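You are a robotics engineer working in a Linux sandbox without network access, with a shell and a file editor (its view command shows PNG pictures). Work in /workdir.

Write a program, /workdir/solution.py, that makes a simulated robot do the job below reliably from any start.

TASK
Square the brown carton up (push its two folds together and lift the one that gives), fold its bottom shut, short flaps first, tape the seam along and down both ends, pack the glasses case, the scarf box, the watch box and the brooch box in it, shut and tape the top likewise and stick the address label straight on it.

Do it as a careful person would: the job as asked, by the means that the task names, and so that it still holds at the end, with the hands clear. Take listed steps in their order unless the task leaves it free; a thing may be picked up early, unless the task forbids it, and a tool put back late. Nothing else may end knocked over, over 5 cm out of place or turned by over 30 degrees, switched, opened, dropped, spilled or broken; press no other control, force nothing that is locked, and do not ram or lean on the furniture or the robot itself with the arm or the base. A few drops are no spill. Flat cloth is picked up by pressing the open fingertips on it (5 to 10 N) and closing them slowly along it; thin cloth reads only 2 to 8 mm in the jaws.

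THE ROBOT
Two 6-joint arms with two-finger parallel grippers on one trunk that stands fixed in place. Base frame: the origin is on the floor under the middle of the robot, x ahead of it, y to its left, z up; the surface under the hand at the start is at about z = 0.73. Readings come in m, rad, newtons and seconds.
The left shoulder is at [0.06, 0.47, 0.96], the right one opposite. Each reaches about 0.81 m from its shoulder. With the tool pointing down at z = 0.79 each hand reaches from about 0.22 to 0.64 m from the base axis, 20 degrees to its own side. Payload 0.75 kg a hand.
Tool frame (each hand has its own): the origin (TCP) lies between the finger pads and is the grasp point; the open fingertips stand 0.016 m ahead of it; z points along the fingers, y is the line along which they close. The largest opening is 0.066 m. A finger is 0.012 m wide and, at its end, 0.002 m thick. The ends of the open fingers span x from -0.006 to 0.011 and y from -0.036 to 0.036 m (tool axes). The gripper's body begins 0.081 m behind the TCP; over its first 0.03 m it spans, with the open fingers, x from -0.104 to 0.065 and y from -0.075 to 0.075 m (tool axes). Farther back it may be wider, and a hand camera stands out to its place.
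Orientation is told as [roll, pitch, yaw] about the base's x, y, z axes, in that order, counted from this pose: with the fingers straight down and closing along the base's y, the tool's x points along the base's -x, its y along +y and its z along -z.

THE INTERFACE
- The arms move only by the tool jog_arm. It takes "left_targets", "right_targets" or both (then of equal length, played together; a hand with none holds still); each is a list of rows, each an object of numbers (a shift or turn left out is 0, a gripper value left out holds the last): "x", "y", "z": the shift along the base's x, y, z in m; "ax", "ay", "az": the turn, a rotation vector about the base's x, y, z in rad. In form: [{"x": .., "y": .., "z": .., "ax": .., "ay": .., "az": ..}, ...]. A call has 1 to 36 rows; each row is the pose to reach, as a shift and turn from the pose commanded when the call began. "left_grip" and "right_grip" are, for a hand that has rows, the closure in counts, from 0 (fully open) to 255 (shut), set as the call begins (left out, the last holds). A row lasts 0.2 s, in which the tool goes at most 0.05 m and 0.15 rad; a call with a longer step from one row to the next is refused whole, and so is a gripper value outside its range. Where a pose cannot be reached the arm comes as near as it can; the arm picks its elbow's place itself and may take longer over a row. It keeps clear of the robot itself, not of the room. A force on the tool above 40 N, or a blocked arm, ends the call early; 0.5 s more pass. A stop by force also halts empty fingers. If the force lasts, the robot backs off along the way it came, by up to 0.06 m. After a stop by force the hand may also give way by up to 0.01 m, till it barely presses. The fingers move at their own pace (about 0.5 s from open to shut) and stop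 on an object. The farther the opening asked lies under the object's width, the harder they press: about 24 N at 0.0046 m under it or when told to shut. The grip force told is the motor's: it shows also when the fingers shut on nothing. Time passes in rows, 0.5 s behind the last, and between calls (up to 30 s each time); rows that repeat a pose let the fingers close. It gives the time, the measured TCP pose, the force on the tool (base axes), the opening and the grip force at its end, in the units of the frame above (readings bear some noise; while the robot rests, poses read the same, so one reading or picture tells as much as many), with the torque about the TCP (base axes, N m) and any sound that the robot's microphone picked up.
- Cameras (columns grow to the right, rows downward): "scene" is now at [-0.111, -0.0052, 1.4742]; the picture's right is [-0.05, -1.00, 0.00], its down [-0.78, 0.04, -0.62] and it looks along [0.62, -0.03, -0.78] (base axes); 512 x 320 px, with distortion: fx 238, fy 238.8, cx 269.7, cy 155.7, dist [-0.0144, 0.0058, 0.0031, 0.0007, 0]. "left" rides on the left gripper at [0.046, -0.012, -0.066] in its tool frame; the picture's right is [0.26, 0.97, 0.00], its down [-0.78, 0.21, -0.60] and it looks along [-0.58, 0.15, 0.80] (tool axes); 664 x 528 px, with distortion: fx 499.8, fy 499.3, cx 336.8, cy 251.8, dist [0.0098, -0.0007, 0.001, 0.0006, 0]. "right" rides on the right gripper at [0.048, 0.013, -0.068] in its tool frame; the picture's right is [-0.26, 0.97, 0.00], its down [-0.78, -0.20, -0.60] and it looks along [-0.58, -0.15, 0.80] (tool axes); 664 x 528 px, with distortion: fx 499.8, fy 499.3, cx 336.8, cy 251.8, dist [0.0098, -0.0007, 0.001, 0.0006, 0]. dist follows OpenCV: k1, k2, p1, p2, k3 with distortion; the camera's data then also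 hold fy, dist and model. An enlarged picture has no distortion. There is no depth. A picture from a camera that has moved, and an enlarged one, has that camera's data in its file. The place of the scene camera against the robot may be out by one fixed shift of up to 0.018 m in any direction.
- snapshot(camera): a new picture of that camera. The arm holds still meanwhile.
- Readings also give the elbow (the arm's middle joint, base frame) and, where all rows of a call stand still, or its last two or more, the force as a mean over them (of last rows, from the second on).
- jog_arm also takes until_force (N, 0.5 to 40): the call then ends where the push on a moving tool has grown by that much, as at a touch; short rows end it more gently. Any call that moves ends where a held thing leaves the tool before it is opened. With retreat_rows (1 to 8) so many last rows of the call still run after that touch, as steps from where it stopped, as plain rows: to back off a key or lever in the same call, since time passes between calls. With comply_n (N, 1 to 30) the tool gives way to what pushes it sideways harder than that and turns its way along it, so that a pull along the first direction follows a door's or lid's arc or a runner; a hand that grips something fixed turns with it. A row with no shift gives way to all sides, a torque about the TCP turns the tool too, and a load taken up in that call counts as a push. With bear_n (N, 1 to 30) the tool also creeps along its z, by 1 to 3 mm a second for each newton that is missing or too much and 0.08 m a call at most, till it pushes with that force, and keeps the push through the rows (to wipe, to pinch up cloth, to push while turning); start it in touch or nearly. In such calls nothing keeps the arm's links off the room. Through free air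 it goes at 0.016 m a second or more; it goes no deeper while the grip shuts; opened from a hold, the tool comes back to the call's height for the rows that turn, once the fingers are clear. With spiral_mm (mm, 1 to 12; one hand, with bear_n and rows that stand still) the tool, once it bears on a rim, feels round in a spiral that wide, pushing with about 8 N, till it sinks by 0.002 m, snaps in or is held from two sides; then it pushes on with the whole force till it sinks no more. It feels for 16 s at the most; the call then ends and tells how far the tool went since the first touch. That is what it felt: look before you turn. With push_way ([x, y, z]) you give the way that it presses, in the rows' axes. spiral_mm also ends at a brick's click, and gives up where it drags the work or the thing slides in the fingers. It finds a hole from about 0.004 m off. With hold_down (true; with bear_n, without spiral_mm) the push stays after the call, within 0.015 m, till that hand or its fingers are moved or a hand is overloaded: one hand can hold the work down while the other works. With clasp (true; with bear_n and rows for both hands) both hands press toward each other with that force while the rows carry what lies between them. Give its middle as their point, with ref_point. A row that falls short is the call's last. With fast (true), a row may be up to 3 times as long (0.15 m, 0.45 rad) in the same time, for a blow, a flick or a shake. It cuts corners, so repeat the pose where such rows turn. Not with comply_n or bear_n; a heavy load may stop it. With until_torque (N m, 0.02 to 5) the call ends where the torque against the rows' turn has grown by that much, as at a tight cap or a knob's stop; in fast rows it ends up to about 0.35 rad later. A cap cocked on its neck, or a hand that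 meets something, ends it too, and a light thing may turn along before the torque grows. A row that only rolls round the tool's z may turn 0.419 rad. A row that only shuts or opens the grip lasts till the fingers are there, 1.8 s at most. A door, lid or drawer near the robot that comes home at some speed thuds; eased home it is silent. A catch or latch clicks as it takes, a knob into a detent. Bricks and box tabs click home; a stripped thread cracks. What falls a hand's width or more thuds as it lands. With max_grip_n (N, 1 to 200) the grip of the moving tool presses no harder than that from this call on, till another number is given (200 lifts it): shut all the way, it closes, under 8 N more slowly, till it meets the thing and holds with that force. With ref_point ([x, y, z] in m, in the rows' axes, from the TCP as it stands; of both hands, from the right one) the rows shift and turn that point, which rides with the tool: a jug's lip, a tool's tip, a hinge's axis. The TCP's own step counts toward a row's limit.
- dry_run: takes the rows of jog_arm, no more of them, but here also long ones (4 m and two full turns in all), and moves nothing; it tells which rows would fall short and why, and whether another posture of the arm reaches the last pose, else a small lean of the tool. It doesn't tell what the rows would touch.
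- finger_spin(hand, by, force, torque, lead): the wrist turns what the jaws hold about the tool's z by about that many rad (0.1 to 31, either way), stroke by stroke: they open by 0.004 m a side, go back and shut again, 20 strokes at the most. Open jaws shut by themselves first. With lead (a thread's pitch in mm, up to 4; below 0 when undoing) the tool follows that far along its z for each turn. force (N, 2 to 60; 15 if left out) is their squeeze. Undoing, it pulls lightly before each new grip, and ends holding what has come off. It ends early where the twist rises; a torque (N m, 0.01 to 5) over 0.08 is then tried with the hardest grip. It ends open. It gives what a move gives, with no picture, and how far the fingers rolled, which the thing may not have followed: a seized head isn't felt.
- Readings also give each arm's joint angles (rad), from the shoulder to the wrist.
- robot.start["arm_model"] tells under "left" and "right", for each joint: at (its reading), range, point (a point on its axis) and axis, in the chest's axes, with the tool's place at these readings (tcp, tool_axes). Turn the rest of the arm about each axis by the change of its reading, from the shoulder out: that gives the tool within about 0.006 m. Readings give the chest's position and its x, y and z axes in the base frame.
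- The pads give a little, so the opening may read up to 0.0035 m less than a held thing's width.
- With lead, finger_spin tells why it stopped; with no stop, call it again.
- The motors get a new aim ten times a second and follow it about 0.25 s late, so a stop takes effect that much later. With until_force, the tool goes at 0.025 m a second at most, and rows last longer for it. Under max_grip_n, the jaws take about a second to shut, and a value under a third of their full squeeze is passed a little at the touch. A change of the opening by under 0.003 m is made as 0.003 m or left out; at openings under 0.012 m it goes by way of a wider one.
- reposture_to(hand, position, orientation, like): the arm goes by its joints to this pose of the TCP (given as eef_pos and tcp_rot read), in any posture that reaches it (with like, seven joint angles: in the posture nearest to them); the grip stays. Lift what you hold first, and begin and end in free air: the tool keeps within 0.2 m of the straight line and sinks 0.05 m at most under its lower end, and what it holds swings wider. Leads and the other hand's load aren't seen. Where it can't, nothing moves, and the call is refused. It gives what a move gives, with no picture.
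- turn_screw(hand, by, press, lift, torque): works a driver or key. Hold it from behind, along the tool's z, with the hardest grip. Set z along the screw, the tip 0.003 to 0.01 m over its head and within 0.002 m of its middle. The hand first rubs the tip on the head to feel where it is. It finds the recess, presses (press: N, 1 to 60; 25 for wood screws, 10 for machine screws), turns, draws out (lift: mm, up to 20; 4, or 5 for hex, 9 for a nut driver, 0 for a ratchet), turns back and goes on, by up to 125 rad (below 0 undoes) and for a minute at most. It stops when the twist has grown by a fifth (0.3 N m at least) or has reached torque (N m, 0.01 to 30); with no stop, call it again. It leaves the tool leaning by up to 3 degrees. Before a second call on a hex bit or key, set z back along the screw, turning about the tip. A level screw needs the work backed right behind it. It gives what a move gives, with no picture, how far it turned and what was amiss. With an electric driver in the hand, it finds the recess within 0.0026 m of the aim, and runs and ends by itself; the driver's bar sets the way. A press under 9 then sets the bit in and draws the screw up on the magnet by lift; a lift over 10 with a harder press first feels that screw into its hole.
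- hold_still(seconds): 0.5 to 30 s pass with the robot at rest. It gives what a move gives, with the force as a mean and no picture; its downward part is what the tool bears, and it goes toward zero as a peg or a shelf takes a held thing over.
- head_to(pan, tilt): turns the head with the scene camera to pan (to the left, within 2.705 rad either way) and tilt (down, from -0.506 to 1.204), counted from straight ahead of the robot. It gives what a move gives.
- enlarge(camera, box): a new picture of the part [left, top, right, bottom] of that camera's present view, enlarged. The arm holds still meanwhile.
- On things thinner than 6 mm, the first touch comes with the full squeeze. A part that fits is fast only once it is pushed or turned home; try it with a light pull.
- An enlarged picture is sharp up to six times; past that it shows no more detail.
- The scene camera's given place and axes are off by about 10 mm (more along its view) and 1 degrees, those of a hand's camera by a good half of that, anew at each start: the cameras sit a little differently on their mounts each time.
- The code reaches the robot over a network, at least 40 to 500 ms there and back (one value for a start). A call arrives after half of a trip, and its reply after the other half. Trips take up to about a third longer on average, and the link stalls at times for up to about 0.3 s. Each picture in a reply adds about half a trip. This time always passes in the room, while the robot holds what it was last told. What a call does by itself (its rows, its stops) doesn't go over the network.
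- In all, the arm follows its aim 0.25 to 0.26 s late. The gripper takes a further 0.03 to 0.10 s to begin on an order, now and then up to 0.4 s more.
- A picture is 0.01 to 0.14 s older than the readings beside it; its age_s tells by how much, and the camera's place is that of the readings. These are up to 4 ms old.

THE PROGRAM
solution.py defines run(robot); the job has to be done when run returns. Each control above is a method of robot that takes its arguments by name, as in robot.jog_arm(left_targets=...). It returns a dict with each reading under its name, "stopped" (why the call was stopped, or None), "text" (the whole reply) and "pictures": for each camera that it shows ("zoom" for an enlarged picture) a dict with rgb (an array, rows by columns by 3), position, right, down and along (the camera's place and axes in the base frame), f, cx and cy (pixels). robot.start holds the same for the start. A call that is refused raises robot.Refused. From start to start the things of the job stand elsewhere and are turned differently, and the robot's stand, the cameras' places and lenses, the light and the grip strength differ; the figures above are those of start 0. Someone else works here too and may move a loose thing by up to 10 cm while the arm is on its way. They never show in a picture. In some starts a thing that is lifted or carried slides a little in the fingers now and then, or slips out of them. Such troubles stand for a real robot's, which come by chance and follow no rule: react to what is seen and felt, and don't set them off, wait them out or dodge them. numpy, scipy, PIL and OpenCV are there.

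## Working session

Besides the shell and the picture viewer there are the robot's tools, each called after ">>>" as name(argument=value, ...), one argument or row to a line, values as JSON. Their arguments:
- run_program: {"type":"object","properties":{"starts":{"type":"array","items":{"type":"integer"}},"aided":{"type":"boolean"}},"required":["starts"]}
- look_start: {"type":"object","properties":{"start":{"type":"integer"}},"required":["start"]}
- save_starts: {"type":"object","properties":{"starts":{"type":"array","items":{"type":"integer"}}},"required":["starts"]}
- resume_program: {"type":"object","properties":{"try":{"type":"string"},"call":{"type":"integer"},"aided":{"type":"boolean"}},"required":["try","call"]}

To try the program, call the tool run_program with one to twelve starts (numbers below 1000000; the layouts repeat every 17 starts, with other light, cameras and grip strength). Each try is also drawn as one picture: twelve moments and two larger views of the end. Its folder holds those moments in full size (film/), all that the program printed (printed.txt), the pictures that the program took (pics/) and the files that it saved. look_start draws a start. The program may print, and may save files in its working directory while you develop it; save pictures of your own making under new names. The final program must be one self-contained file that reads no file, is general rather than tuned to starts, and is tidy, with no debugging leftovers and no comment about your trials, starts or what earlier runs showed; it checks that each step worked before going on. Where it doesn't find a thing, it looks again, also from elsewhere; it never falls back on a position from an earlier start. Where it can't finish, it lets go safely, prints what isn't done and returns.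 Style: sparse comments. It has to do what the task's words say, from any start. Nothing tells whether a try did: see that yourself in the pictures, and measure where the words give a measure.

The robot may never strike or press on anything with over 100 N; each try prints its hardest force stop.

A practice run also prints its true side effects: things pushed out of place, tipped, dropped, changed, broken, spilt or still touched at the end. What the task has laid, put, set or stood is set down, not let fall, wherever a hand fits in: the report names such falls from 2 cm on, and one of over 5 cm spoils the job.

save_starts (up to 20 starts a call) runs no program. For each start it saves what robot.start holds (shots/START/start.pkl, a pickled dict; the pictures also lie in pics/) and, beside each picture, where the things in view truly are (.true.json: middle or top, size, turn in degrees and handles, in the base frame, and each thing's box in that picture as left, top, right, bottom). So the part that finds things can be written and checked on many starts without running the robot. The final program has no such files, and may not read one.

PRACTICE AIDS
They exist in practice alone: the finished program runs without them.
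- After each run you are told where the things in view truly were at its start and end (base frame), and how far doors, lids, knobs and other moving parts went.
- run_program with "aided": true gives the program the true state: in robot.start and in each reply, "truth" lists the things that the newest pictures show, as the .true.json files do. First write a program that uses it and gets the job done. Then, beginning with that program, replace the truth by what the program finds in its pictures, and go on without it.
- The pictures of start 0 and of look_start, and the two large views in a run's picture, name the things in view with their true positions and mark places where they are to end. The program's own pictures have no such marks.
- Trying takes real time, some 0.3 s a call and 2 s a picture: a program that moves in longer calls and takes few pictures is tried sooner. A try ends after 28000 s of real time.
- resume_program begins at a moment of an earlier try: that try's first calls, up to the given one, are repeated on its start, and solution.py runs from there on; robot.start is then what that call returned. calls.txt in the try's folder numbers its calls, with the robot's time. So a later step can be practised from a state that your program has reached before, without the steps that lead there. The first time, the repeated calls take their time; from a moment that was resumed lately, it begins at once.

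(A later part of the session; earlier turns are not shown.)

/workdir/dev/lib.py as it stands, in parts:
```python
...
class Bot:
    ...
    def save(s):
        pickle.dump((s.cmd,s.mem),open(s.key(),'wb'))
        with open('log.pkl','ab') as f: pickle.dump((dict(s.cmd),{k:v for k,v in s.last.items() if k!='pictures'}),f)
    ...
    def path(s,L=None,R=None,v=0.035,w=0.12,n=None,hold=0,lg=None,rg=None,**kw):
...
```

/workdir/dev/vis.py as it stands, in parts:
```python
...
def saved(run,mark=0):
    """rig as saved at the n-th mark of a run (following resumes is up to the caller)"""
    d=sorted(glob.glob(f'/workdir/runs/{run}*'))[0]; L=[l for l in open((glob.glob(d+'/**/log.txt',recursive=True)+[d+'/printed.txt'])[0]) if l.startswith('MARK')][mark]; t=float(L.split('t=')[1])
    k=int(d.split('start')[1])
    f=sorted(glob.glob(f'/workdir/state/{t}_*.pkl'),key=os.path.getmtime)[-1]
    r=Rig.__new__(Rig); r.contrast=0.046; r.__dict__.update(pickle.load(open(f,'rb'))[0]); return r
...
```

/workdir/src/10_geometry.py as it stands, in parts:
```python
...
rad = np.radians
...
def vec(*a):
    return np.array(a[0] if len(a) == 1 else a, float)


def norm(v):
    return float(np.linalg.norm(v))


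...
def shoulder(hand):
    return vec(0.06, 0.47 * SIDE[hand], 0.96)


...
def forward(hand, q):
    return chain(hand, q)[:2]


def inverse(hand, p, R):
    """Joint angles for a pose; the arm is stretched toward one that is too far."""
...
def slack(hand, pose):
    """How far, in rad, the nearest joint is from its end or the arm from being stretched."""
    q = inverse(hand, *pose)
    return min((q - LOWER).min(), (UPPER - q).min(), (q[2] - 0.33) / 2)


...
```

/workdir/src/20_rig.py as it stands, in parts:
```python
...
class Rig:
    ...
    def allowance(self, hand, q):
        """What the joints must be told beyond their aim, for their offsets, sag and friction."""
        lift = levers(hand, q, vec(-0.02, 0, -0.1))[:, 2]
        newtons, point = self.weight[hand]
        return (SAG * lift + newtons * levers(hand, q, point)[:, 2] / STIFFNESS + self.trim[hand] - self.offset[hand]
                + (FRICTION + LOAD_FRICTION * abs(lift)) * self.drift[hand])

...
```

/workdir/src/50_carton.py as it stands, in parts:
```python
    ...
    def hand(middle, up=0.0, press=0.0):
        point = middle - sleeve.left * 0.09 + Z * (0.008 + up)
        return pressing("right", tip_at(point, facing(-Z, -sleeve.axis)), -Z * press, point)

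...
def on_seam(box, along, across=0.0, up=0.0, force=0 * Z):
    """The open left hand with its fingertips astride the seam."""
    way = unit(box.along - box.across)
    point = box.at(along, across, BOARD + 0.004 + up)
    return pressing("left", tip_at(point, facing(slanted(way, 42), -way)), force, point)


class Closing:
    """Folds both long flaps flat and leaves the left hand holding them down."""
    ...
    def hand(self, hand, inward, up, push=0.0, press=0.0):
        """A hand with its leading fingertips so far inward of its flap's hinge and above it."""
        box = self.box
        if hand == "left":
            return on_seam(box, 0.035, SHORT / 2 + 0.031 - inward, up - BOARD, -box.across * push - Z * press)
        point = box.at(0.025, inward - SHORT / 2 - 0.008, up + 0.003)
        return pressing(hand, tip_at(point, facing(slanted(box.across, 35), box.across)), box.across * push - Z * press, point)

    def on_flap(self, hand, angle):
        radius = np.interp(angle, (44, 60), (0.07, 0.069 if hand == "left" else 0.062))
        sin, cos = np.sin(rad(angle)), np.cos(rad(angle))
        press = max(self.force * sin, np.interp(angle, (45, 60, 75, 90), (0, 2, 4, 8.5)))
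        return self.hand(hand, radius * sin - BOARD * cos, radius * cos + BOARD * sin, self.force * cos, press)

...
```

>>> resume_program(
  try="129_start90",
  call=113,
  aided=true,
)

```text
start 90: the program ran to its end; ended at 233 s after 3 calls; force stops 0; side effects: carton back bottom is still touched; carton front bottom is still touched; picture: runs/132_start90/film.png
truly, at the start (base frame, m): brown carton middle [0.487, -0.145, 0.732], turned -90.0 degrees; glasses case middle [0.453, 0.105, 0.748], turned -89.0 degrees; brown carton inside top [0.442, -0.145, 0.818], turned -90.0 degrees; scarf box middle [0.537, 0.105, 0.745], turned -92.0 degrees; watch box middle [0.367, 0.055, 0.75], turned -88.0 degrees; brooch box middle [0.369, 0.221, 0.744], turned -39.0 degrees; address label middle [0.65, 0.115, 0.805], turned -90.0 degrees; brown carton left bottom flap middle [0.397, -0.11, 0.739], turned to 0.0 degrees (shut 90.0, open 0.0); brown carton front bottom flap middle [0.393, -0.145, 0.732], turned to 0.0 degrees (shut 90.0, open 0.0); brown carton left wall middle [0.487, -0.11, 0.739], turned to 2.0 degrees (shut 90.0, open 0.0); brown carton back bottom flap middle [0.393, -0.315, 0.742], turned to 0.0 degrees (shut 90.0, open 0.0); brown carton back wall middle [0.487, -0.315, 0.742], turned to 178.0 degrees (shut 90.0, open 0.0); brown carton left top flap middle [0.577, -0.11, 0.739], turned to 0.0 degrees (shut 90.0, open 0.0); brown carton front top flap middle [0.581, -0.145, 0.732], turned to 0.0 degrees (shut 90.0, open 0.0); brown carton back top flap middle [0.581, -0.315, 0.742], turned to 0.0 degrees (shut 90.0, open 0.0); phone bridge middle [0.567, 0.295, 0.747], turned -90.0 degrees
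truly, at the end (base frame, m): brown carton middle [0.373, -0.279, 0.866], turned -23.0 degrees; glasses case middle [0.453, 0.105, 0.748], turned -89.0 degrees; brown carton inside top [0.407, -0.199, 0.911], turned -23.0 degrees; scarf box middle [0.537, 0.105, 0.745], turned -92.0 degrees; watch box middle [0.367, 0.055, 0.75], turned -88.0 degrees; brooch box middle [0.369, 0.221, 0.744], turned -39.0 degrees; address label middle [0.65, 0.115, 0.805], turned -90.0 degrees; brown carton back bottom flap middle [0.441, -0.129, 0.959], turned to 12.7 degrees (shut 90.0, open 0.0); brown carton front bottom flap middle [0.386, -0.247, 0.944], turned to 51.7 degrees (shut 90.0, open 0.0); brown carton right bottom flap middle [0.482, -0.229, 0.914], turned to 88.6 degrees (shut 90.0, open 0.0); brown carton back wall middle [0.445, -0.12, 0.866], turned to 91.7 degrees (shut 90.0, open 0.0); brown carton left bottom flap middle [0.336, -0.17, 0.913], turned to 89.7 degrees (shut 90.0, open 0.0); brown carton right wall middle [0.522, -0.246, 0.866], turned to 88.3 degrees (shut 90.0, open 0.0); brown carton left wall middle [0.297, -0.153, 0.866], turned to 88.3 degrees (shut 90.0, open 0.0); brown carton back top flap middle [0.445, -0.119, 0.773], turned to -1.2 degrees (shut 90.0, open 0.0); brown carton right top flap middle [0.521, -0.246, 0.777], turned to 0.3 degrees (shut 90.0, open 0.0)
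truly, parts that move: brown carton left bottom flap turns from 90 (shut) to 0 (open) degrees: 0 at the start, 0 to 89.8 on the way, 89.7 at the end; brown carton front bottom flap turns from 90 (shut) to 0 (open) degrees: 0 at the start, 0 to 51.7 on the way, 51.7 at the end; brown carton left wall turns from 90 (shut) to 0 (open) degrees: 2 at the start, 2 to 88.3 on the way, 88.3 at the end; brown carton back bottom flap turns from 90 (shut) to 0 (open) degrees: 0 at the start, 0 to 14.4 on the way, 12.7 at the end; brown carton back wall turns from 90 (shut) to 0 (open) degrees: 178 at the start, 91.7 to 178 on the way, 91.7 at the end; brown carton left top flap turns from 90 (shut) to 0 (open) degrees: 0 at the start, 0 to 0 on the way, 0 at the end; brown carton front top flap turns from 90 (shut) to 0 (open) degrees: 0 at the start, 0 to 2.6 on the way, 2.1 at the end; brown carton back top flap turns from 90 (shut) to 0 (open) degrees: 0 at the start, -1.2 to 1.3 on the way, -1.2 at the end
label  left [0.4742, -0.1089, 0.972] [-0.033, -0.731, -1.164] [4.4, 5.8, 4.5] [0.89, 1.096, 0.0, 0.216, 0.236, 1.136, -0.311]
label  right [0.4237, -0.2406, 0.9827] [-0.044, 0.597, -2.017] [-4.8, -6.6, 0.9] [0.367, 0.026, 0.0, 1.922, 0.588, 0.855, 2.054]
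label : c=[ 0.409 -0.199  0.866] long=[-0.92  0.4  -0.  ] up=[ 0.  0. -1.] wall 88 B 90 89 52 13 T ? ? 2 -1
```

```bash
cd /workdir && ls runs/132_start90/pics | tail -8; cat dev/mont.py; python - <<'E'
from PIL import Image
import glob
F=sorted(glob.glob('runs/132_start90/pics/*.png'))[-3:]
print(F)
I=[Image.open(f).convert('RGB') for f in F]
print([i.size for i in I])
W=Image.new('RGB',(sum(i.size[0] for i in I),max(i.size[1] for i in I))); x=0
for i in I: W.paste(i,(x,0)); x+=i.size[0]
W.save('v/a.png')
E
```

```text
140_left.json
140_left.png
141_right.json
141_right.png
142_zoom.json
142_zoom.png
import sys,glob,os
from PIL import Image,ImageDraw
# usage: mont.py run cols width pat... 
run=sorted(glob.glob('/workdir/runs/*'))[-1] if sys.argv[1]=='-' else sorted(glob.glob(f'/workdir/runs/{sys.argv[1]}*'))[0]
cols=int(sys.argv[2]);w=int(sys.argv[3]);fs=[]
for p in sys.argv[4:]: fs+=sorted(f for f in glob.glob(f'{run}/{p}') if f.endswith(('png','jpg')))
ims=[Image.open(f).convert('RGB') for f in fs]
ims=[i.resize((w,int(i.height*w/i.width)),Image.LANCZOS) for i in ims]
rows=[ims[i:i+cols] for i in range(0,len(ims),cols)]
W=Image.new('RGB',(w*min(cols,len(ims)),sum(max(i.height for i in r) for r in rows)));y=0;k=0
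for r in rows:
    for j,i in enumerate(r):
        ImageDraw.Draw(i).text((3,3),os.path.basename(fs[k])[:-4],fill=(0,255,255));W.paste(i,(j*w,y));k+=1
    y+=max(i.height for i in r)
W.save('/workdir/v/a.png');print(run,len(fs),W.size)
['runs/132_start90/pics/140_left.png', 'runs/132_start90/pics/141_right.png', 'runs/132_start90/pics/142_zoom.png']
[(664, 528), (664, 528), (512, 320)]
```

View /workdir/v/a.png

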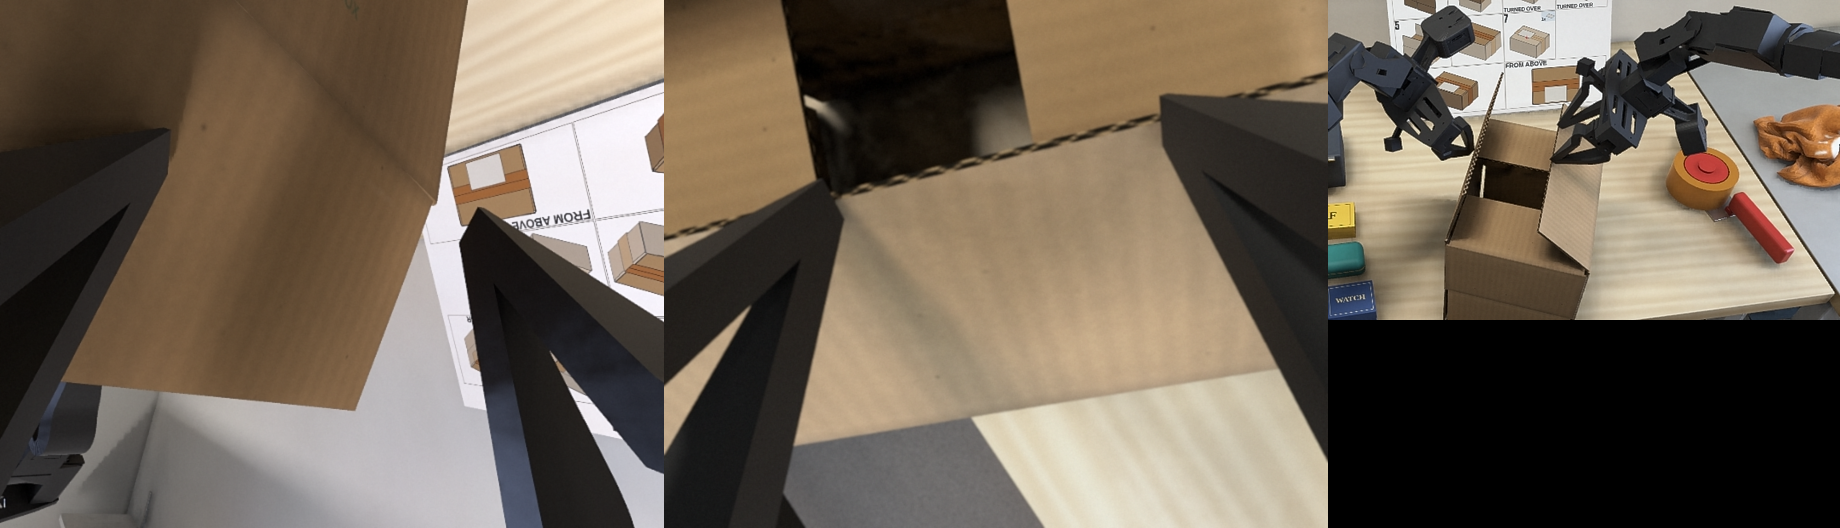

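```bash
cd /workdir && sed -n '95,160p' src/10_geometry.py; cat dev/vis.py | head -40; grep -n "def approach" -A16 src/*.py; grep -n "def find_box" -A32 src/45_things.py; grep -n "^class Box" -A52 src/45_things.py
```

```text
def between(a, b, t):
    return a[0] + (b[0] - a[0]) * t, turn(rotvec(b[1] @ a[1].T) * t) @ a[1]


# Arm kinematics

LOWER = vec(-3.0, -1.8, 0.035, -2.92, 0.15, -2.92)
UPPER = vec(3.0, 1.2217, 3.106, 2.92, 2.199, 2.92)
STIFFNESS = vec(62, 220, 200, 20, 40, 15)
SAG = vec(0, 0.035, 0.03, 0.07, 0.035, 0)
FRICTION = vec(2.4, 0, 4.4, 3.3, 4.3, 3) / 1000
LOAD_FRICTION = vec(0, 0.027, 0.0086, 0, 0, 0)
UPPER_ARM = vec(0.0595, 0, 0.3)


def shoulder(hand):
    return vec(0.06, 0.47 * SIDE[hand], 0.96)


def chain(hand, q):
    """TCP, tool axes, elbow and wrist for one or many sets of joint angles."""
    q, s = np.asarray(q), -SIDE[hand]
    R = rz(s * q[..., 0]) @ ry(q[..., 1])
    elbow = shoulder(hand) + R @ UPPER_ARM
    R = R @ ry(q[..., 2])
    wrist = elbow + 0.3 * R[..., 2]
    R = R @ rz(s * q[..., 3]) @ ry(q[..., 4]) @ rz(s * q[..., 5])
    return wrist + 0.2 * R[..., 2], R, elbow, wrist


def forward(hand, q):
    return chain(hand, q)[:2]


def inverse(hand, p, R):
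    """Joint angles for a pose; the arm is stretched toward one that is too far."""
    w = p - 0.2 * R[:, 2] - shoulder(hand)
    link, kink = norm(UPPER_ARM), np.arctan2(UPPER_ARM[0], UPPER_ARM[2])
    bend = np.arccos(np.clip((w @ w - link ** 2 - 0.09) / (0.6 * link), -1, 1))
    lean = np.arctan2(norm(w[:2]), w[2]) - np.arctan2(0.3 * np.sin(bend), link + 0.3 * np.cos(bend))
    M = (rz(bearing(w)) @ ry(lean + bend)).T @ R
    s = -SIDE[hand]
    return vec(s * bearing(w), lean - kink, bend + kink, s * np.arctan2(M[1, 2], M[0, 2]),
               np.arccos(np.clip(M[2, 2], -1, 1)), s * np.arctan2(M[2, 1], -M[2, 0]))


def slack(hand, pose):
    """How far, in rad, the nearest joint is from its end or the arm from being stretched."""
    q = inverse(hand, *pose)
    return min((q - LOWER).min(), (UPPER - q).min(), (q[2] - 0.33) / 2)


def levers(hand, q, local):
    """How a point on the tool moves with each joint."""
    p, R = forward(hand, q + np.eye(7, 6) * 1e-5)
    points = p + R @ local
    return (points[:6] - points[6]) / 1e-5


def pressing(hand, pose, force, point):
    """The pose to command so that the soft arm, held at this pose, exerts this force at a point."""
    q = inverse(hand, *pose)
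    return forward(hand, q + levers(hand, q, pose[1].T @ (point - pose[0])) @ force / STIFFNESS)


# Clearance: the arm is a set of balls, the room a set of upright boxes
import sys; sys.path.insert(0,'/workdir/dev')
from env import *
import env
def data(k): return pickle.load(open(f'/workdir/data/{k}.pkl','rb'))
def sheet(ims,cols,w,path='/workdir/v/a.png'):
    ims=[cv2.resize(i,(w,int(i.shape[0]*w/i.shape[1])),interpolation=cv2.INTER_AREA) for i in ims]
    ims=[i if i.ndim==3 else np.dstack([i]*3) for i in ims]
    h=max(i.shape[0] for i in ims); out=np.zeros((h*-(-len(ims)//cols),w*cols,3),np.uint8)
    for n,i in enumerate(ims): out[n//cols*h:n//cols*h+i.shape[0],n%cols*w:n%cols*w+w]=i
    cv2.imwrite(path,out[...,::-1])
import json
def saved(run,mark=0):
    """rig as saved at the n-th mark of a run (following resumes is up to the caller)"""
    d=sorted(glob.glob(f'/workdir/runs/{run}*'))[0]; L=[l for l in open((glob.glob(d+'/**/log.txt',recursive=True)+[d+'/printed.txt'])[0]) if l.startswith('MARK')][mark]; t=float(L.split('t=')[1])
    k=int(d.split('start')[1])
    f=sorted(glob.glob(f'/workdir/state/{t}_*.pkl'),key=os.path.getmtime)[-1]
    r=Rig.__new__(Rig); r.contrast=0.046; r.__dict__.update(pickle.load(open(f,'rb'))[0]); return r
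def pic(rig,run,name):
    d=sorted(glob.glob(f'/workdir/runs/{run}*'))[0]; j=json.load(open(f'{d}/pics/{name}.json')); j['rgb']=cv2.imread(f'{d}/pics/{name}.png')[...,::-1]
    if 'position' not in j: print(j.keys())
    c=name.split('_')[1]; return rig.corrected('scene' if c=='zoom' else c,j)
def overlay(view,found,parts):
    im=view.rgb.copy(); cv2.drawContours(im,cv2.findContours(outline(view,parts),cv2.RETR_LIST,cv2.CHAIN_APPROX_NONE)[0],-1,(0,255,0),1)
    e=np.dstack([np.uint8(127+127*found)]*3); cv2.drawContours(e,cv2.findContours(outline(view,parts),cv2.RETR_LIST,cv2.CHAIN_APPROX_NONE)[0],-1,(0,255,0),1); return [im,e]
def marks(run):
    d=sorted(glob.glob(f'/workdir/runs/{run}*'))[0]
    return [(l.split()[1],int(l.split('call ')[1].split()[0])) for l in open(d+'/log.txt') if l.startswith('MARK')]
def zoom_before(run,call,back=0):
    """name of the last enlarged picture up to that call (whole runs only)"""
    d=sorted(glob.glob(f'/workdir/runs/{run}*'))[0]
    n=sum(1 for l in open(d+'/calls.txt') if 'enlarge' in l and int(l.split()[0])<=call)
    return os.path.basename(sorted(glob.glob(d+'/pics/*zoom.png'),key=lambda f:int(os.path.basename(f).split('_')[0]))[n-1-back])[:-4]
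def bare(run):
    """an uncalibrated rig with the colours of a run that saved no state"""
    r=Rig.__new__(Rig); r.askew={c:np.zeros(6) for c in HANDS+('scene',)}; r.rise=np.zeros(3); r.edge=.2; r.things={}; r.blocks={}; r.contrast=.05
    d=sorted(glob.glob(f'/workdir/runs/{run}*'))[0]
    z=[os.path.basename(f)[:-4] for f in sorted(glob.glob(d+'/pics/*zoom.png'),key=lambda f:int(os.path.basename(f).split('_')[0]))]
    r.table_tint={'scene':table_tint([pic(r,run,n) for n in z[:2]])}
    v=pic(r,run,z[2]); r.contrast=card_contrast(r,v); r.edge=table_edge(r,v); r.zooms=z; return r
src/45_things.py:377:def approach(thing, hover, find, within=0.006):
src/45_things.py-378-    """Brings the hands over a thing and looks again, until it is still where they are."""
src/45_things.py-379-    hover(thing)
src/45_things.py-380-    for _ in range(4):
src/45_things.py-381-        before, thing = thing, find(thing)
src/45_things.py-382-        hover(thing)
src/45_things.py-383-        if apart(before, thing) < within:
src/45_things.py-384-            return thing
src/45_things.py-385-    raise Failed("the thing does not stay where it is seen")
src/45_things.py-386-
src/45_things.py-387-
src/45_things.py-388-def take_stock(rig):
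src/45_things.py-389-    """Calibrates the arms and cameras, and finds everything on the table."""
src/45_things.py-390-    views, spots = [], None
src/45_things.py-391-    for shift in (0, 0.12):
src/45_things.py-392-        views += survey(rig, shift)
src/45_things.py-393-        spots = calibrate(rig, views)
--
src/50_carton.py:386:    def approach(self, poses):
src/50_carton.py-387-        approach(self.box, lambda box: self.hover(box, poses), lambda box: find_box(self.rig, box, free=HANDS))
src/50_carton.py-388-
src/50_carton.py-389-    def bend(self, first, poses):
src/50_carton.py-390-        """Bends flaps half way in, and pushes as hard as their creases turn out to need."""
src/50_carton.py-391-        for angles in (range(first, 1, 15), [15], [30], [44], [44]):
src/50_carton.py-392-            ways = {h: [poses(a)[h] for a in angles] for h in poses(0)}
src/50_carton.py-393-            self.rig.follow(ways, speed=0.012, rest=1)
src/50_carton.py-394-            push = self.rig.effort({h: -SIDE[h] * self.box.across for h in ways})
src/50_carton.py-395-            self.force = np.clip(push / np.cos(rad(angles[-1])) + 0.3, 1.5, 7)
src/50_carton.py-396-            print(f"   crease {angles[-1]} {self.force:.1f}", end="")  #dev
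src/50_carton.py-397-
src/50_carton.py-398-    def lies_flat(self, *hands):
src/50_carton.py-399-        tips = [(self.rig.tip(h) - self.box.at(0, 0)) @ rz(self.box.yaw) for h in hands]
src/50_carton.py-400-        print("   tips", (vec(tips)[:, 1:] * 1000).round())  #dev
src/50_carton.py-401-        if max(tip[2] for tip in tips) > 0.02 or max(abs(tip[1]) - 0.02 * (h == "left") for h, tip in zip(hands, tips)) > 0.058:
src/50_carton.py-402-            raise Failed("a long flap does not go down")
352:def find_box(rig, guess, flaps=(), free=()):
353-    return find_carton(rig, lambda view, demand: spot_box(rig, view, guess, list(flaps), demand), guess.at(0, 0, -0.03), 2.4, free)
354-
355-
356-def find_item(rig, name, point=vec(0.43, 0.13, TABLE), free=()):
357-    rough = rig.search(name, lambda view: spot_item(rig, view, name), point, 3, free)
358-    return keep(rig, spot_item(rig, rig.zoom(rough.middle + Z * rough.height, 6), name) or rough)
359-
360-
361-def find_gun(rig, point=vec(0.45, -0.55, TABLE), free=()):
362-    return keep(rig, rig.search("tape gun", lambda view: spot_gun(rig, view), point, 3.2, free))
363-
364-
365-def review_items(rig):
366-    """Brings the places of the items that still lie on the table up to date, as far as they are in view."""
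367-    view = rig.zoom(vec(0.45, 0.1, TABLE), 2.8)
368-    for name in set(ITEMS) & set(rig.things):
369-        keep(rig, spot_item(rig, view, name) or rig.things[name])
370-
371-
372-def apart(a, b):
373-    """How far a thing's outline has moved."""
374-    return norm(a.middle - b.middle) + 0.08 * abs(wrap(a.yaw - b.yaw, np.pi))
375-
376-
377-def approach(thing, hover, find, within=0.006):
378-    """Brings the hands over a thing and looks again, until it is still where they are."""
379-    hover(thing)
380-    for _ in range(4):
381-        before, thing = thing, find(thing)
382-        hover(thing)
383-        if apart(before, thing) < within:
384-            return thing
44:class Box:
45-    """The carton standing with an end up: middle, bearing of its long side and height of its rim.
46-
47-    Its flaps, ahead, left, behind and right, are bent inward by so many degrees."""
48-
49-    name = "carton"
50-
51-    def __init__(self, middle, yaw, rim, flaps=(0, 0, 0, 0)):
52-        self.middle, self.yaw, self.rim, self.flaps = vec(middle[0], middle[1], 0), yaw, rim, vec(flaps)
53-        self.along, self.across = heading(yaw), heading(yaw + np.pi / 2)
54-
55-    def at(self, along, across, up=0.0):
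56-        return self.middle + self.along * along + self.across * across + Z * (self.rim + up)
57-
58-    def near_yaw(self, yaw):
59-        halves = int(round((yaw - self.yaw) / np.pi))
60-        return Box(self.middle, self.yaw + halves * np.pi, self.rim, np.roll(self.flaps, 2 * halves))
61-
62-    def bent(self, short, long):
63-        return Box(self.middle, self.yaw, self.rim, (short, long, short, long))
64-
65-    def folded(self, angles):
66-        return Box(self.middle, self.yaw, self.rim, [angles.get(k, a) for k, a in enumerate(self.flaps)])
67-
68-    def parts(self):
69-        parts = [slab(self.middle, self.yaw, LONG + 2 * BOARD, SHORT + 2 * BOARD, TABLE, self.rim)]
70-        for k, a in enumerate(rad(self.flaps)):
71-            out, side = heading(self.yaw + k * np.pi / 2), heading(self.yaw + (k + 1) * np.pi / 2)
72-            depth, width = ((LONG, SHORT), (SHORT, LONG))[k % 2]
73-            hinge = self.at(0, 0, 0.004 * (k % 2 - 1)) + out * depth / 2
74-            edge = prism([hinge + side * s * (width / 2 - 0.002) for s in (-1, 1)], 0, BOARD * (out * np.cos(a) + Z * np.sin(a)))
75-            parts.append(prism(edge, 0, FLAP * (Z * np.cos(a) - out * np.sin(a))))
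76-        return parts
77-
78-    def blocks(self):
79-        a = rad(self.flaps)
80-        tops, out = FLAP * np.cos(np.clip(a, -1, np.pi / 2)) + 0.005, FLAP * np.sin(np.clip(-a, 0, 1)) + 0.005
81-        return {"carton": block(self.middle, self.yaw, LONG / 2 + out[::2].max(), SHORT / 2 + 0.005, self.rim + tops.max()),
82-                "flaps": block(self.middle, self.yaw, LONG / 2 + 0.005, SHORT / 2 + out[1::2].max(), self.rim + tops[1::2].max())}
83-
84-
85-class Item:
86-    """A thing that lies on the table with its long side along yaw; for the label, on its feeder."""
87-
88-    def __init__(self, name, middle, yaw, size=None):
89-        self.name, self.middle, self.yaw, self.size = name, vec(middle[0], middle[1], TABLE), yaw, size or SIZES[name]
90-        self.length, self.width, self.height = self.size
91-        self.period = np.pi / 2 if self.length == self.width else np.pi
92-
93-    def moved(self, middle, yaw):
94-        return Item(self.name, middle, yaw, self.size)
95-
96-    def skin(self):
```

```bash
cd /workdir && python - <<'E'
import sys; sys.path.insert(0,'dev')
from vis import *
rig=saved('130',4)
print('offset',rig.offset,rig.rise)
c=Closing(rig)
for f in (2,5):
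  c.force=f
  for a in ('h',0,15,30,44,60,75,90):
    pose=c.hand('left',-0.035,0.06) if a=='h' else c.on_flap('left',a)
    q=inverse('left',*pose); t=q+rig.allowance('left',q)
    p,R=forward('left',t); t2=inverse('left',p-rig.rise,R)
    print(f,a,q.round(2),'told',t.round(3)[1:3],t2.round(3)[1:3],round(slack('left',pose),3))
pose=on_seam(c.box,HOLD,force=-Z*9); print(inverse('left',*pose))
E
grep -h "crease\|tips" runs/12[0-8]*/log.txt | cut -c1-200 | head -40
```

```text
offset {'left': array([-0.003, -0.004, -0.001, -0.019,  0.024,  0.017]), 'right': array([ 0.009, -0.006,  0.002, -0.006, -0.016, -0.036])} [-0.    -0.    -0.004]
2 h [ 0.77  0.8   0.72  0.34  0.96 -0.51] told [0.763 0.721] [0.766 0.704] 0.197
2 0 [ 0.84  0.91  0.48  0.29  1.07 -0.41] told [0.872 0.48 ] [0.883 0.447] 0.076
2 15 [ 0.87  1.06  0.2   0.25  1.19 -0.34] told [1.022 0.195] [1.015 0.196] -0.067
2 30 [ 0.89  1.07  0.2   0.23  1.18 -0.32] told [1.037 0.196] [1.031 0.196] -0.066
2 44 [ 0.91  1.09  0.2   0.22  1.16 -0.3 ] told [1.056 0.196] [1.05  0.196] -0.066
2 60 [ 0.92  1.12  0.2   0.2   1.13 -0.29] told [1.084 0.198] [1.079 0.196] -0.065
2 75 [ 0.93  1.15  0.2   0.19  1.11 -0.28] told [1.117 0.202] [1.115 0.196] -0.063
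2 90 [ 0.93  1.2   0.21  0.18  1.1  -0.28] told [1.161 0.212] [1.163 0.196] -0.058
5 h [ 0.77  0.8   0.72  0.34  0.96 -0.51] told [0.763 0.721] [0.766 0.704] 0.197
5 0 [ 0.87  0.91  0.48  0.31  1.06 -0.41] told [0.872 0.479] [0.883 0.446] 0.076
5 15 [ 0.9   1.06  0.2   0.28  1.19 -0.34] told [1.024 0.196] [1.019 0.196] -0.066
5 30 [ 0.92  1.08  0.2   0.25  1.18 -0.32] told [1.041 0.198] [1.037 0.196] -0.065
5 44 [ 0.93  1.1   0.2   0.23  1.16 -0.3 ] told [1.062 0.201] [1.059 0.196] -0.064
5 60 [ 0.94  1.13  0.2   0.21  1.14 -0.29] told [1.091 0.203] [1.089 0.196] -0.063
5 75 [ 0.94  1.16  0.21  0.19  1.11 -0.28] told [1.12  0.204] [1.118 0.196] -0.062
5 90 [ 0.93  1.2   0.21  0.18  1.1  -0.28] told [1.161 0.212] [1.163 0.196] -0.058
[ 1.08   0.854  0.882  0.096  0.759 -0.152]
   crease 0 1.9   crease 15 1.7   crease 30 1.6   crease 44 1.5   crease 44 1.5left half: c=[ 0.417 -0.154  0.782] long=[ 0.92 -0.38  0.  ] up=[-0. -0.  1.] wall 92 B 90 ? 90 90 T 88 93 ? 35
   tips [[46.  8.]]
   crease 0 1.5   crease 15 1.5   crease 30 1.5   crease 44 1.5   crease 44 1.5folded: c=[ 0.423 -0.158  0.782] long=[ 0.94 -0.35  0.  ] up=[-0. -0.  1.] wall 92 B 90 ? 90 90 T 90 90 90 90
   tips [[ 53.   7.]
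   crease 0 1.5   crease 15 2.7   crease 30 4.0   crease 44 5.0   crease 44 5.5folded: c=[ 0.411 -0.176  0.866] long=[-0.91  0.41 -0.  ] up=[ 0.  0. -1.] wall 88 B 90 90 90 90 T ? 0 3 -1
   tips [[ 49.   6.]
   crease 0 1.8   crease 15 1.7   crease 30 1.5   crease 44 1.5   crease 44 1.5left half: c=[ 0.418 -0.158  0.782] long=[ 0.88 -0.48  0.  ] up=[-0.  0.  1.] wall 88 B 90 90 90 90 T 85 91 ? 41
   tips [[47.  7.]]
   crease 0 1.5   crease 15 1.5   crease 30 1.5   crease 44 1.5   crease 44 1.5folded: c=[ 0.427 -0.157  0.782] long=[ 0.88 -0.48  0.  ] up=[-0. -0.  1.] wall 88 B 90 ? ? 90 T 90 90 90 90
   tips [[ 45.   7.]
   crease 0 1.5   crease 15 2.3   crease 30 3.6   crease 44 4.3   crease 44 4.4folded: c=[ 0.436 -0.162  0.866] long=[-0.92  0.4  -0.  ] up=[ 0.  0. -1.] wall 89 B 90 90 90 90 T ? -0 2 0
   tips [[ 41.   6.]
   crease 0 2.1   crease 15 1.9   crease 30 1.8   crease 44 1.5   crease 44 1.5left half: c=[ 0.444 -0.139  0.782] long=[ 0.88 -0.47  0.  ] up=[-0.  0.  1.] wall 89 B 90 90 90 90 T 85 91 ? 37
   tips [[47.  6.]]
   crease 0 1.5   crease 15 1.5   crease 30 1.5   crease 44 1.5   crease 44 1.5folded: c=[ 0.45  -0.137  0.782] long=[ 0.9  -0.43  0.  ] up=[-0.  0.  1.] wall 89 B 90 ? 90 90 T 90 90 90 90
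   tips [[ 50.   7.]
```

```bash
cd /workdir && python - <<'E'
import sys; sys.path.insert(0,'dev')
from vis import *
rig=saved('130',4)
print(rig.edge)
c=Closing(rig)
orig=env.pressing
env.pressing=lambda h,pose,f,p: pose
for mid in ((.424,-.176),(.4,-.17),(.415,-.15),(.4,-.14)):
  c.box=Box(vec(*mid,0),rad(-23),HIGH_RIM)
  o=[]
  for a in (0,15,30,44,60,75,90):
    p,R=c.on_flap('left',a); w=p-0.2*R[:,2]-shoulder('left'); o.append(round((norm(w)-0.6058)*1000))
  print(mid,o)
for mid in ((.42,-.155),(.435,-.17)):
  c.box=Box(vec(*mid,0),rad(-23),LOW_RIM)
  o=[]
  for a in (0,15,30,44,60,75,90):
    p,R=c.on_flap('left',a); w=p-0.2*R[:,2]-shoulder('left'); o.append((round((norm(w)-0.6058)*1000),inverse('left',p,R)[1].round(2).item()))
  print(mid,o)
E
grep -h "folded: c=.*0.86" runs/1[12]*/log.txt | cut -c1-140 | sed 's/crease //g' | head -60; grep -n "def slanted" -A4 src/10_geometry.py; grep -n "def facing" -A6 src/10_geometry.py;  grep -n "def tip_at" -A3 src/10_geometry.py
```

```text
0.298
(0.424, -0.176) [-5, 1, 7, 10, 12, 11, 9]
(0.4, -0.17) [-25, -18, -12, -8, -7, -7, -9]
(0.415, -0.15) [-29, -23, -18, -14, -13, -14, -16]
(0.4, -0.14) [-46, -39, -34, -31, -30, -30, -33]
(0.42, -0.155) [(-44, 0.8), (-37, 0.84), (-31, 0.88), (-27, 0.92), (-23, 0.97), (-21, 1.01), (-21, 1.04)]
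(0.435, -0.17) [(-23, 0.91), (-16, 0.96), (-10, 1.02), (-6, 1.09), (-2, 1.16), (0, 1.24), (0, 1.27)]
   0 1.5   15 2.8   30 4.3   44 5.2   44 4.8folded: c=[ 0.408 -0.181  0.866] long=[-0.91  0.41 -0.  ] up=
   0 1.5   15 2.5   30 3.8   44 5.4   44 6.0folded: c=[ 0.413 -0.177  0.866] long=[-0.92  0.39 -0.  ] up=
   0 1.5   15 2.4   30 4.7   44 6.7   44 5.2folded: c=[ 0.423 -0.17   0.866] long=[-0.93  0.37 -0.  ] up=
   0 1.5   15 1.5   30 1.5   44 1.5   44 1.5folded: c=[ 0.423 -0.169  0.866] long=[-0.93  0.37 -0.  ] up=
   0 1.5   15 2.6   30 4.1   44 4.8   44 4.9folded: c=[ 0.412 -0.18   0.866] long=[-0.92  0.39 -0.  ] up=
   0 1.5   15 2.5   30 3.9   44 4.6   44 4.9folded: c=[ 0.42  -0.18   0.866] long=[-0.92  0.39 -0.  ] up=
   0 1.5   15 2.6   30 3.9   44 5.5   44 6.1folded: c=[ 0.42  -0.17   0.866] long=[-0.92  0.39 -0.  ] up=
   0 1.5   15 1.5   30 1.5   44 1.5   44 1.5folded: c=[ 0.417 -0.17   0.866] long=[-0.92  0.39  0.  ] up=
   0 1.5   15 1.5   30 1.5   44 1.5   44 1.5folded: c=[ 0.419 -0.168  0.866] long=[-0.92  0.39  0.  ] up=
   0 1.5   15 2.8   30 4.4   44 5.8   44 5.6folded: c=[ 0.424 -0.175  0.866] long=[-0.92  0.39 -0.  ] up=
   0 1.5   15 1.5   30 1.5   44 1.5   44 1.5folded: c=[ 0.421 -0.177  0.866] long=[-0.92  0.38  0.  ] up=
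   0 1.5   15 1.5   30 1.5   44 1.5   44 1.5folded: c=[ 0.421 -0.177  0.866] long=[-0.92  0.39 -0.  ] up=
   0 1.5   15 2.7   30 4.1   44 5.0   44 5.3folded: c=[ 0.424 -0.174  0.866] long=[-0.91  0.42  0.  ] up=
   0 1.5   15 2.6   30 3.9   44 4.6   44 4.9folded: c=[ 0.407 -0.172  0.866] long=[-0.93  0.38 -0.  ] up=
   0 1.5   15 2.4   30 4.0   44 5.1   44 5.5folded: c=[ 0.417 -0.181  0.866] long=[-0.92  0.4   0.  ] up=
   0 1.5   15 2.4   30 3.3   44 4.0   44 3.7folded: c=[ 0.416 -0.176  0.866] long=[-0.92  0.4  -0.  ] up=
   0 1.5   15 2.4   30 4.1   44 6.0   44 6.0folded: c=[ 0.428 -0.181  0.866] long=[-0.92  0.39 -0.  ] up=
   0 1.5   15 2.5   30 3.8   44 4.4   44 4.5folded: c=[ 0.412 -0.177  0.866] long=[-0.92  0.39 -0.  ] up=
   0 1.5   15 2.5   30 5.3   44 7.0   44 7.0folded: c=[ 0.419 -0.18   0.866] long=[-0.92  0.38 -0.  ] up=
   0 1.5   15 2.5   30 4.3   44 5.3   44 5.6folded: c=[ 0.418 -0.179  0.866] long=[-0.92  0.39 -0.  ] up=
   0 1.5   15 1.5   30 1.5   44 1.5   44 1.5folded: c=[ 0.417 -0.16   0.782] long=[ 0.86 -0.51  0.  ] up=
   0 1.5   15 2.9   30 4.2   44 5.0   44 5.1folded: c=[ 0.408 -0.179  0.866] long=[-0.91  0.4  -0.  ] up=
   0 1.5   15 2.6   30 4.4   44 5.6   44 5.5folded: c=[ 0.424 -0.182  0.866] long=[-0.92  0.39 -0.  ] up=
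   0 1.5   15 2.3   30 3.8   44 4.3   44 4.0folded: c=[ 0.418 -0.181  0.866] long=[-0.93  0.37 -0.  ] up=
   0 1.5   15 2.6   30 4.2   44 5.2   44 5.5folded: c=[ 0.414 -0.174  0.866] long=[-0.92  0.38 -0.  ] up=
   0 1.5   15 1.5   30 1.5   44 1.5   44 1.5folded: c=[ 0.411 -0.173  0.866] long=[-0.93  0.38 -0.  ] up=
   0 1.5   15 1.5   30 1.5   44 1.5   44 1.5folded: c=[ 0.409 -0.174  0.866] long=[-0.93  0.37 -0.  ] up=
   0 1.5   15 2.8   30 5.4   44 6.7   44 7.0folded: c=[ 0.418 -0.181  0.866] long=[-0.93  0.38  0.  ] up=
   0 1.5   15 2.8   30 4.4   44 5.8   44 5.9folded: c=[ 0.406 -0.172  0.866] long=[-0.92  0.38 -0.  ] up=
   0 1.5   15 2.4   30 4.5   44 6.5   44 6.6folded: c=[ 0.417 -0.181  0.866] long=[-0.93  0.37 -0.  ] up=
   0 1.5   15 2.4   30 3.8   44 4.5   44 4.7folded: c=[ 0.423 -0.172  0.866] long=[-0.92  0.38 -0.  ] up=
   0 1.5   15 1.5   30 1.5   44 1.5   44 1.5folded: c=[ 0.413 -0.172  0.866] long=[-0.93  0.37 -0.  ] up=
   0 1.5   15 2.5   30 4.3   44 5.7   44 5.4folded: c=[ 0.411 -0.176  0.866] long=[-0.92  0.4  -0.  ] up=
   0 1.5   15 2.7   30 4.0   44 5.0   44 5.3folded: c=[ 0.424 -0.181  0.866] long=[-0.92  0.4  -0.  ] up=
   0 1.5   15 2.5   30 4.8   44 6.9   44 6.9folded: c=[ 0.415 -0.185  0.866] long=[-0.93  0.38  0.  ] up=
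   0 1.5   15 2.4   30 4.4   44 5.2   44 4.9folded: c=[ 0.417 -0.18   0.866] long=[-0.93  0.38  0.  ] up=
   0 1.5   15 2.6   30 4.1   44 4.9   44 4.8folded: c=[ 0.417 -0.175  0.866] long=[-0.91  0.42  0.  ] up=
   0 1.5   15 2.6   30 3.9   44 4.9   44 5.2folded: c=[ 0.427 -0.174  0.866] long=[-0.92  0.4  -0.  ] up=
   0 1.5   15 2.6   30 4.1   44 4.7   44 4.8folded: c=[ 0.411 -0.172  0.866] long=[-0.91  0.4   0.  ] up=
   0 1.5   15 2.6   30 3.9   44 5.2   44 5.5folded: c=[ 0.425 -0.18   0.866] long=[-0.92  0.39 -0.  ] up=
   0 1.5   15 1.5   30 1.5   44 1.5   44 1.5folded: c=[ 0.425 -0.181  0.866] long=[-0.92  0.39 -0.  ] up=
   0 1.5   15 1.5   30 1.5   44 1.5   44 1.5folded: c=[ 0.425 -0.18   0.866] long=[-0.92  0.39 -0.  ] up=
   0 1.5   15 2.7   30 4.0   44 5.0   44 5.5folded: c=[ 0.411 -0.176  0.866] long=[-0.91  0.41 -0.  ] up=
   0 1.5   15 2.3   30 3.6   44 4.3   44 4.4folded: c=[ 0.436 -0.162  0.866] long=[-0.92  0.4  -0.  ] up=
86:def slanted(way, degrees):
87-    """Downward, leaning by so many degrees toward a level way."""
88-    return unit(way) * np.sin(rad(degrees)) - Z * np.cos(rad(degrees))
89-
90-
79:def facing(z, x):
80-    """Tool axes with the fingers along z and the tool's x as near x as can be."""
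81-    z = unit(z)
82-    x = unit(x - z * (x @ z))
83-    return np.c_[x, np.cross(z, x), z]
84-
85-
91:def tip_at(point, R):
92-    return point - 0.016 * R[:, 2], R
93-
94-
```

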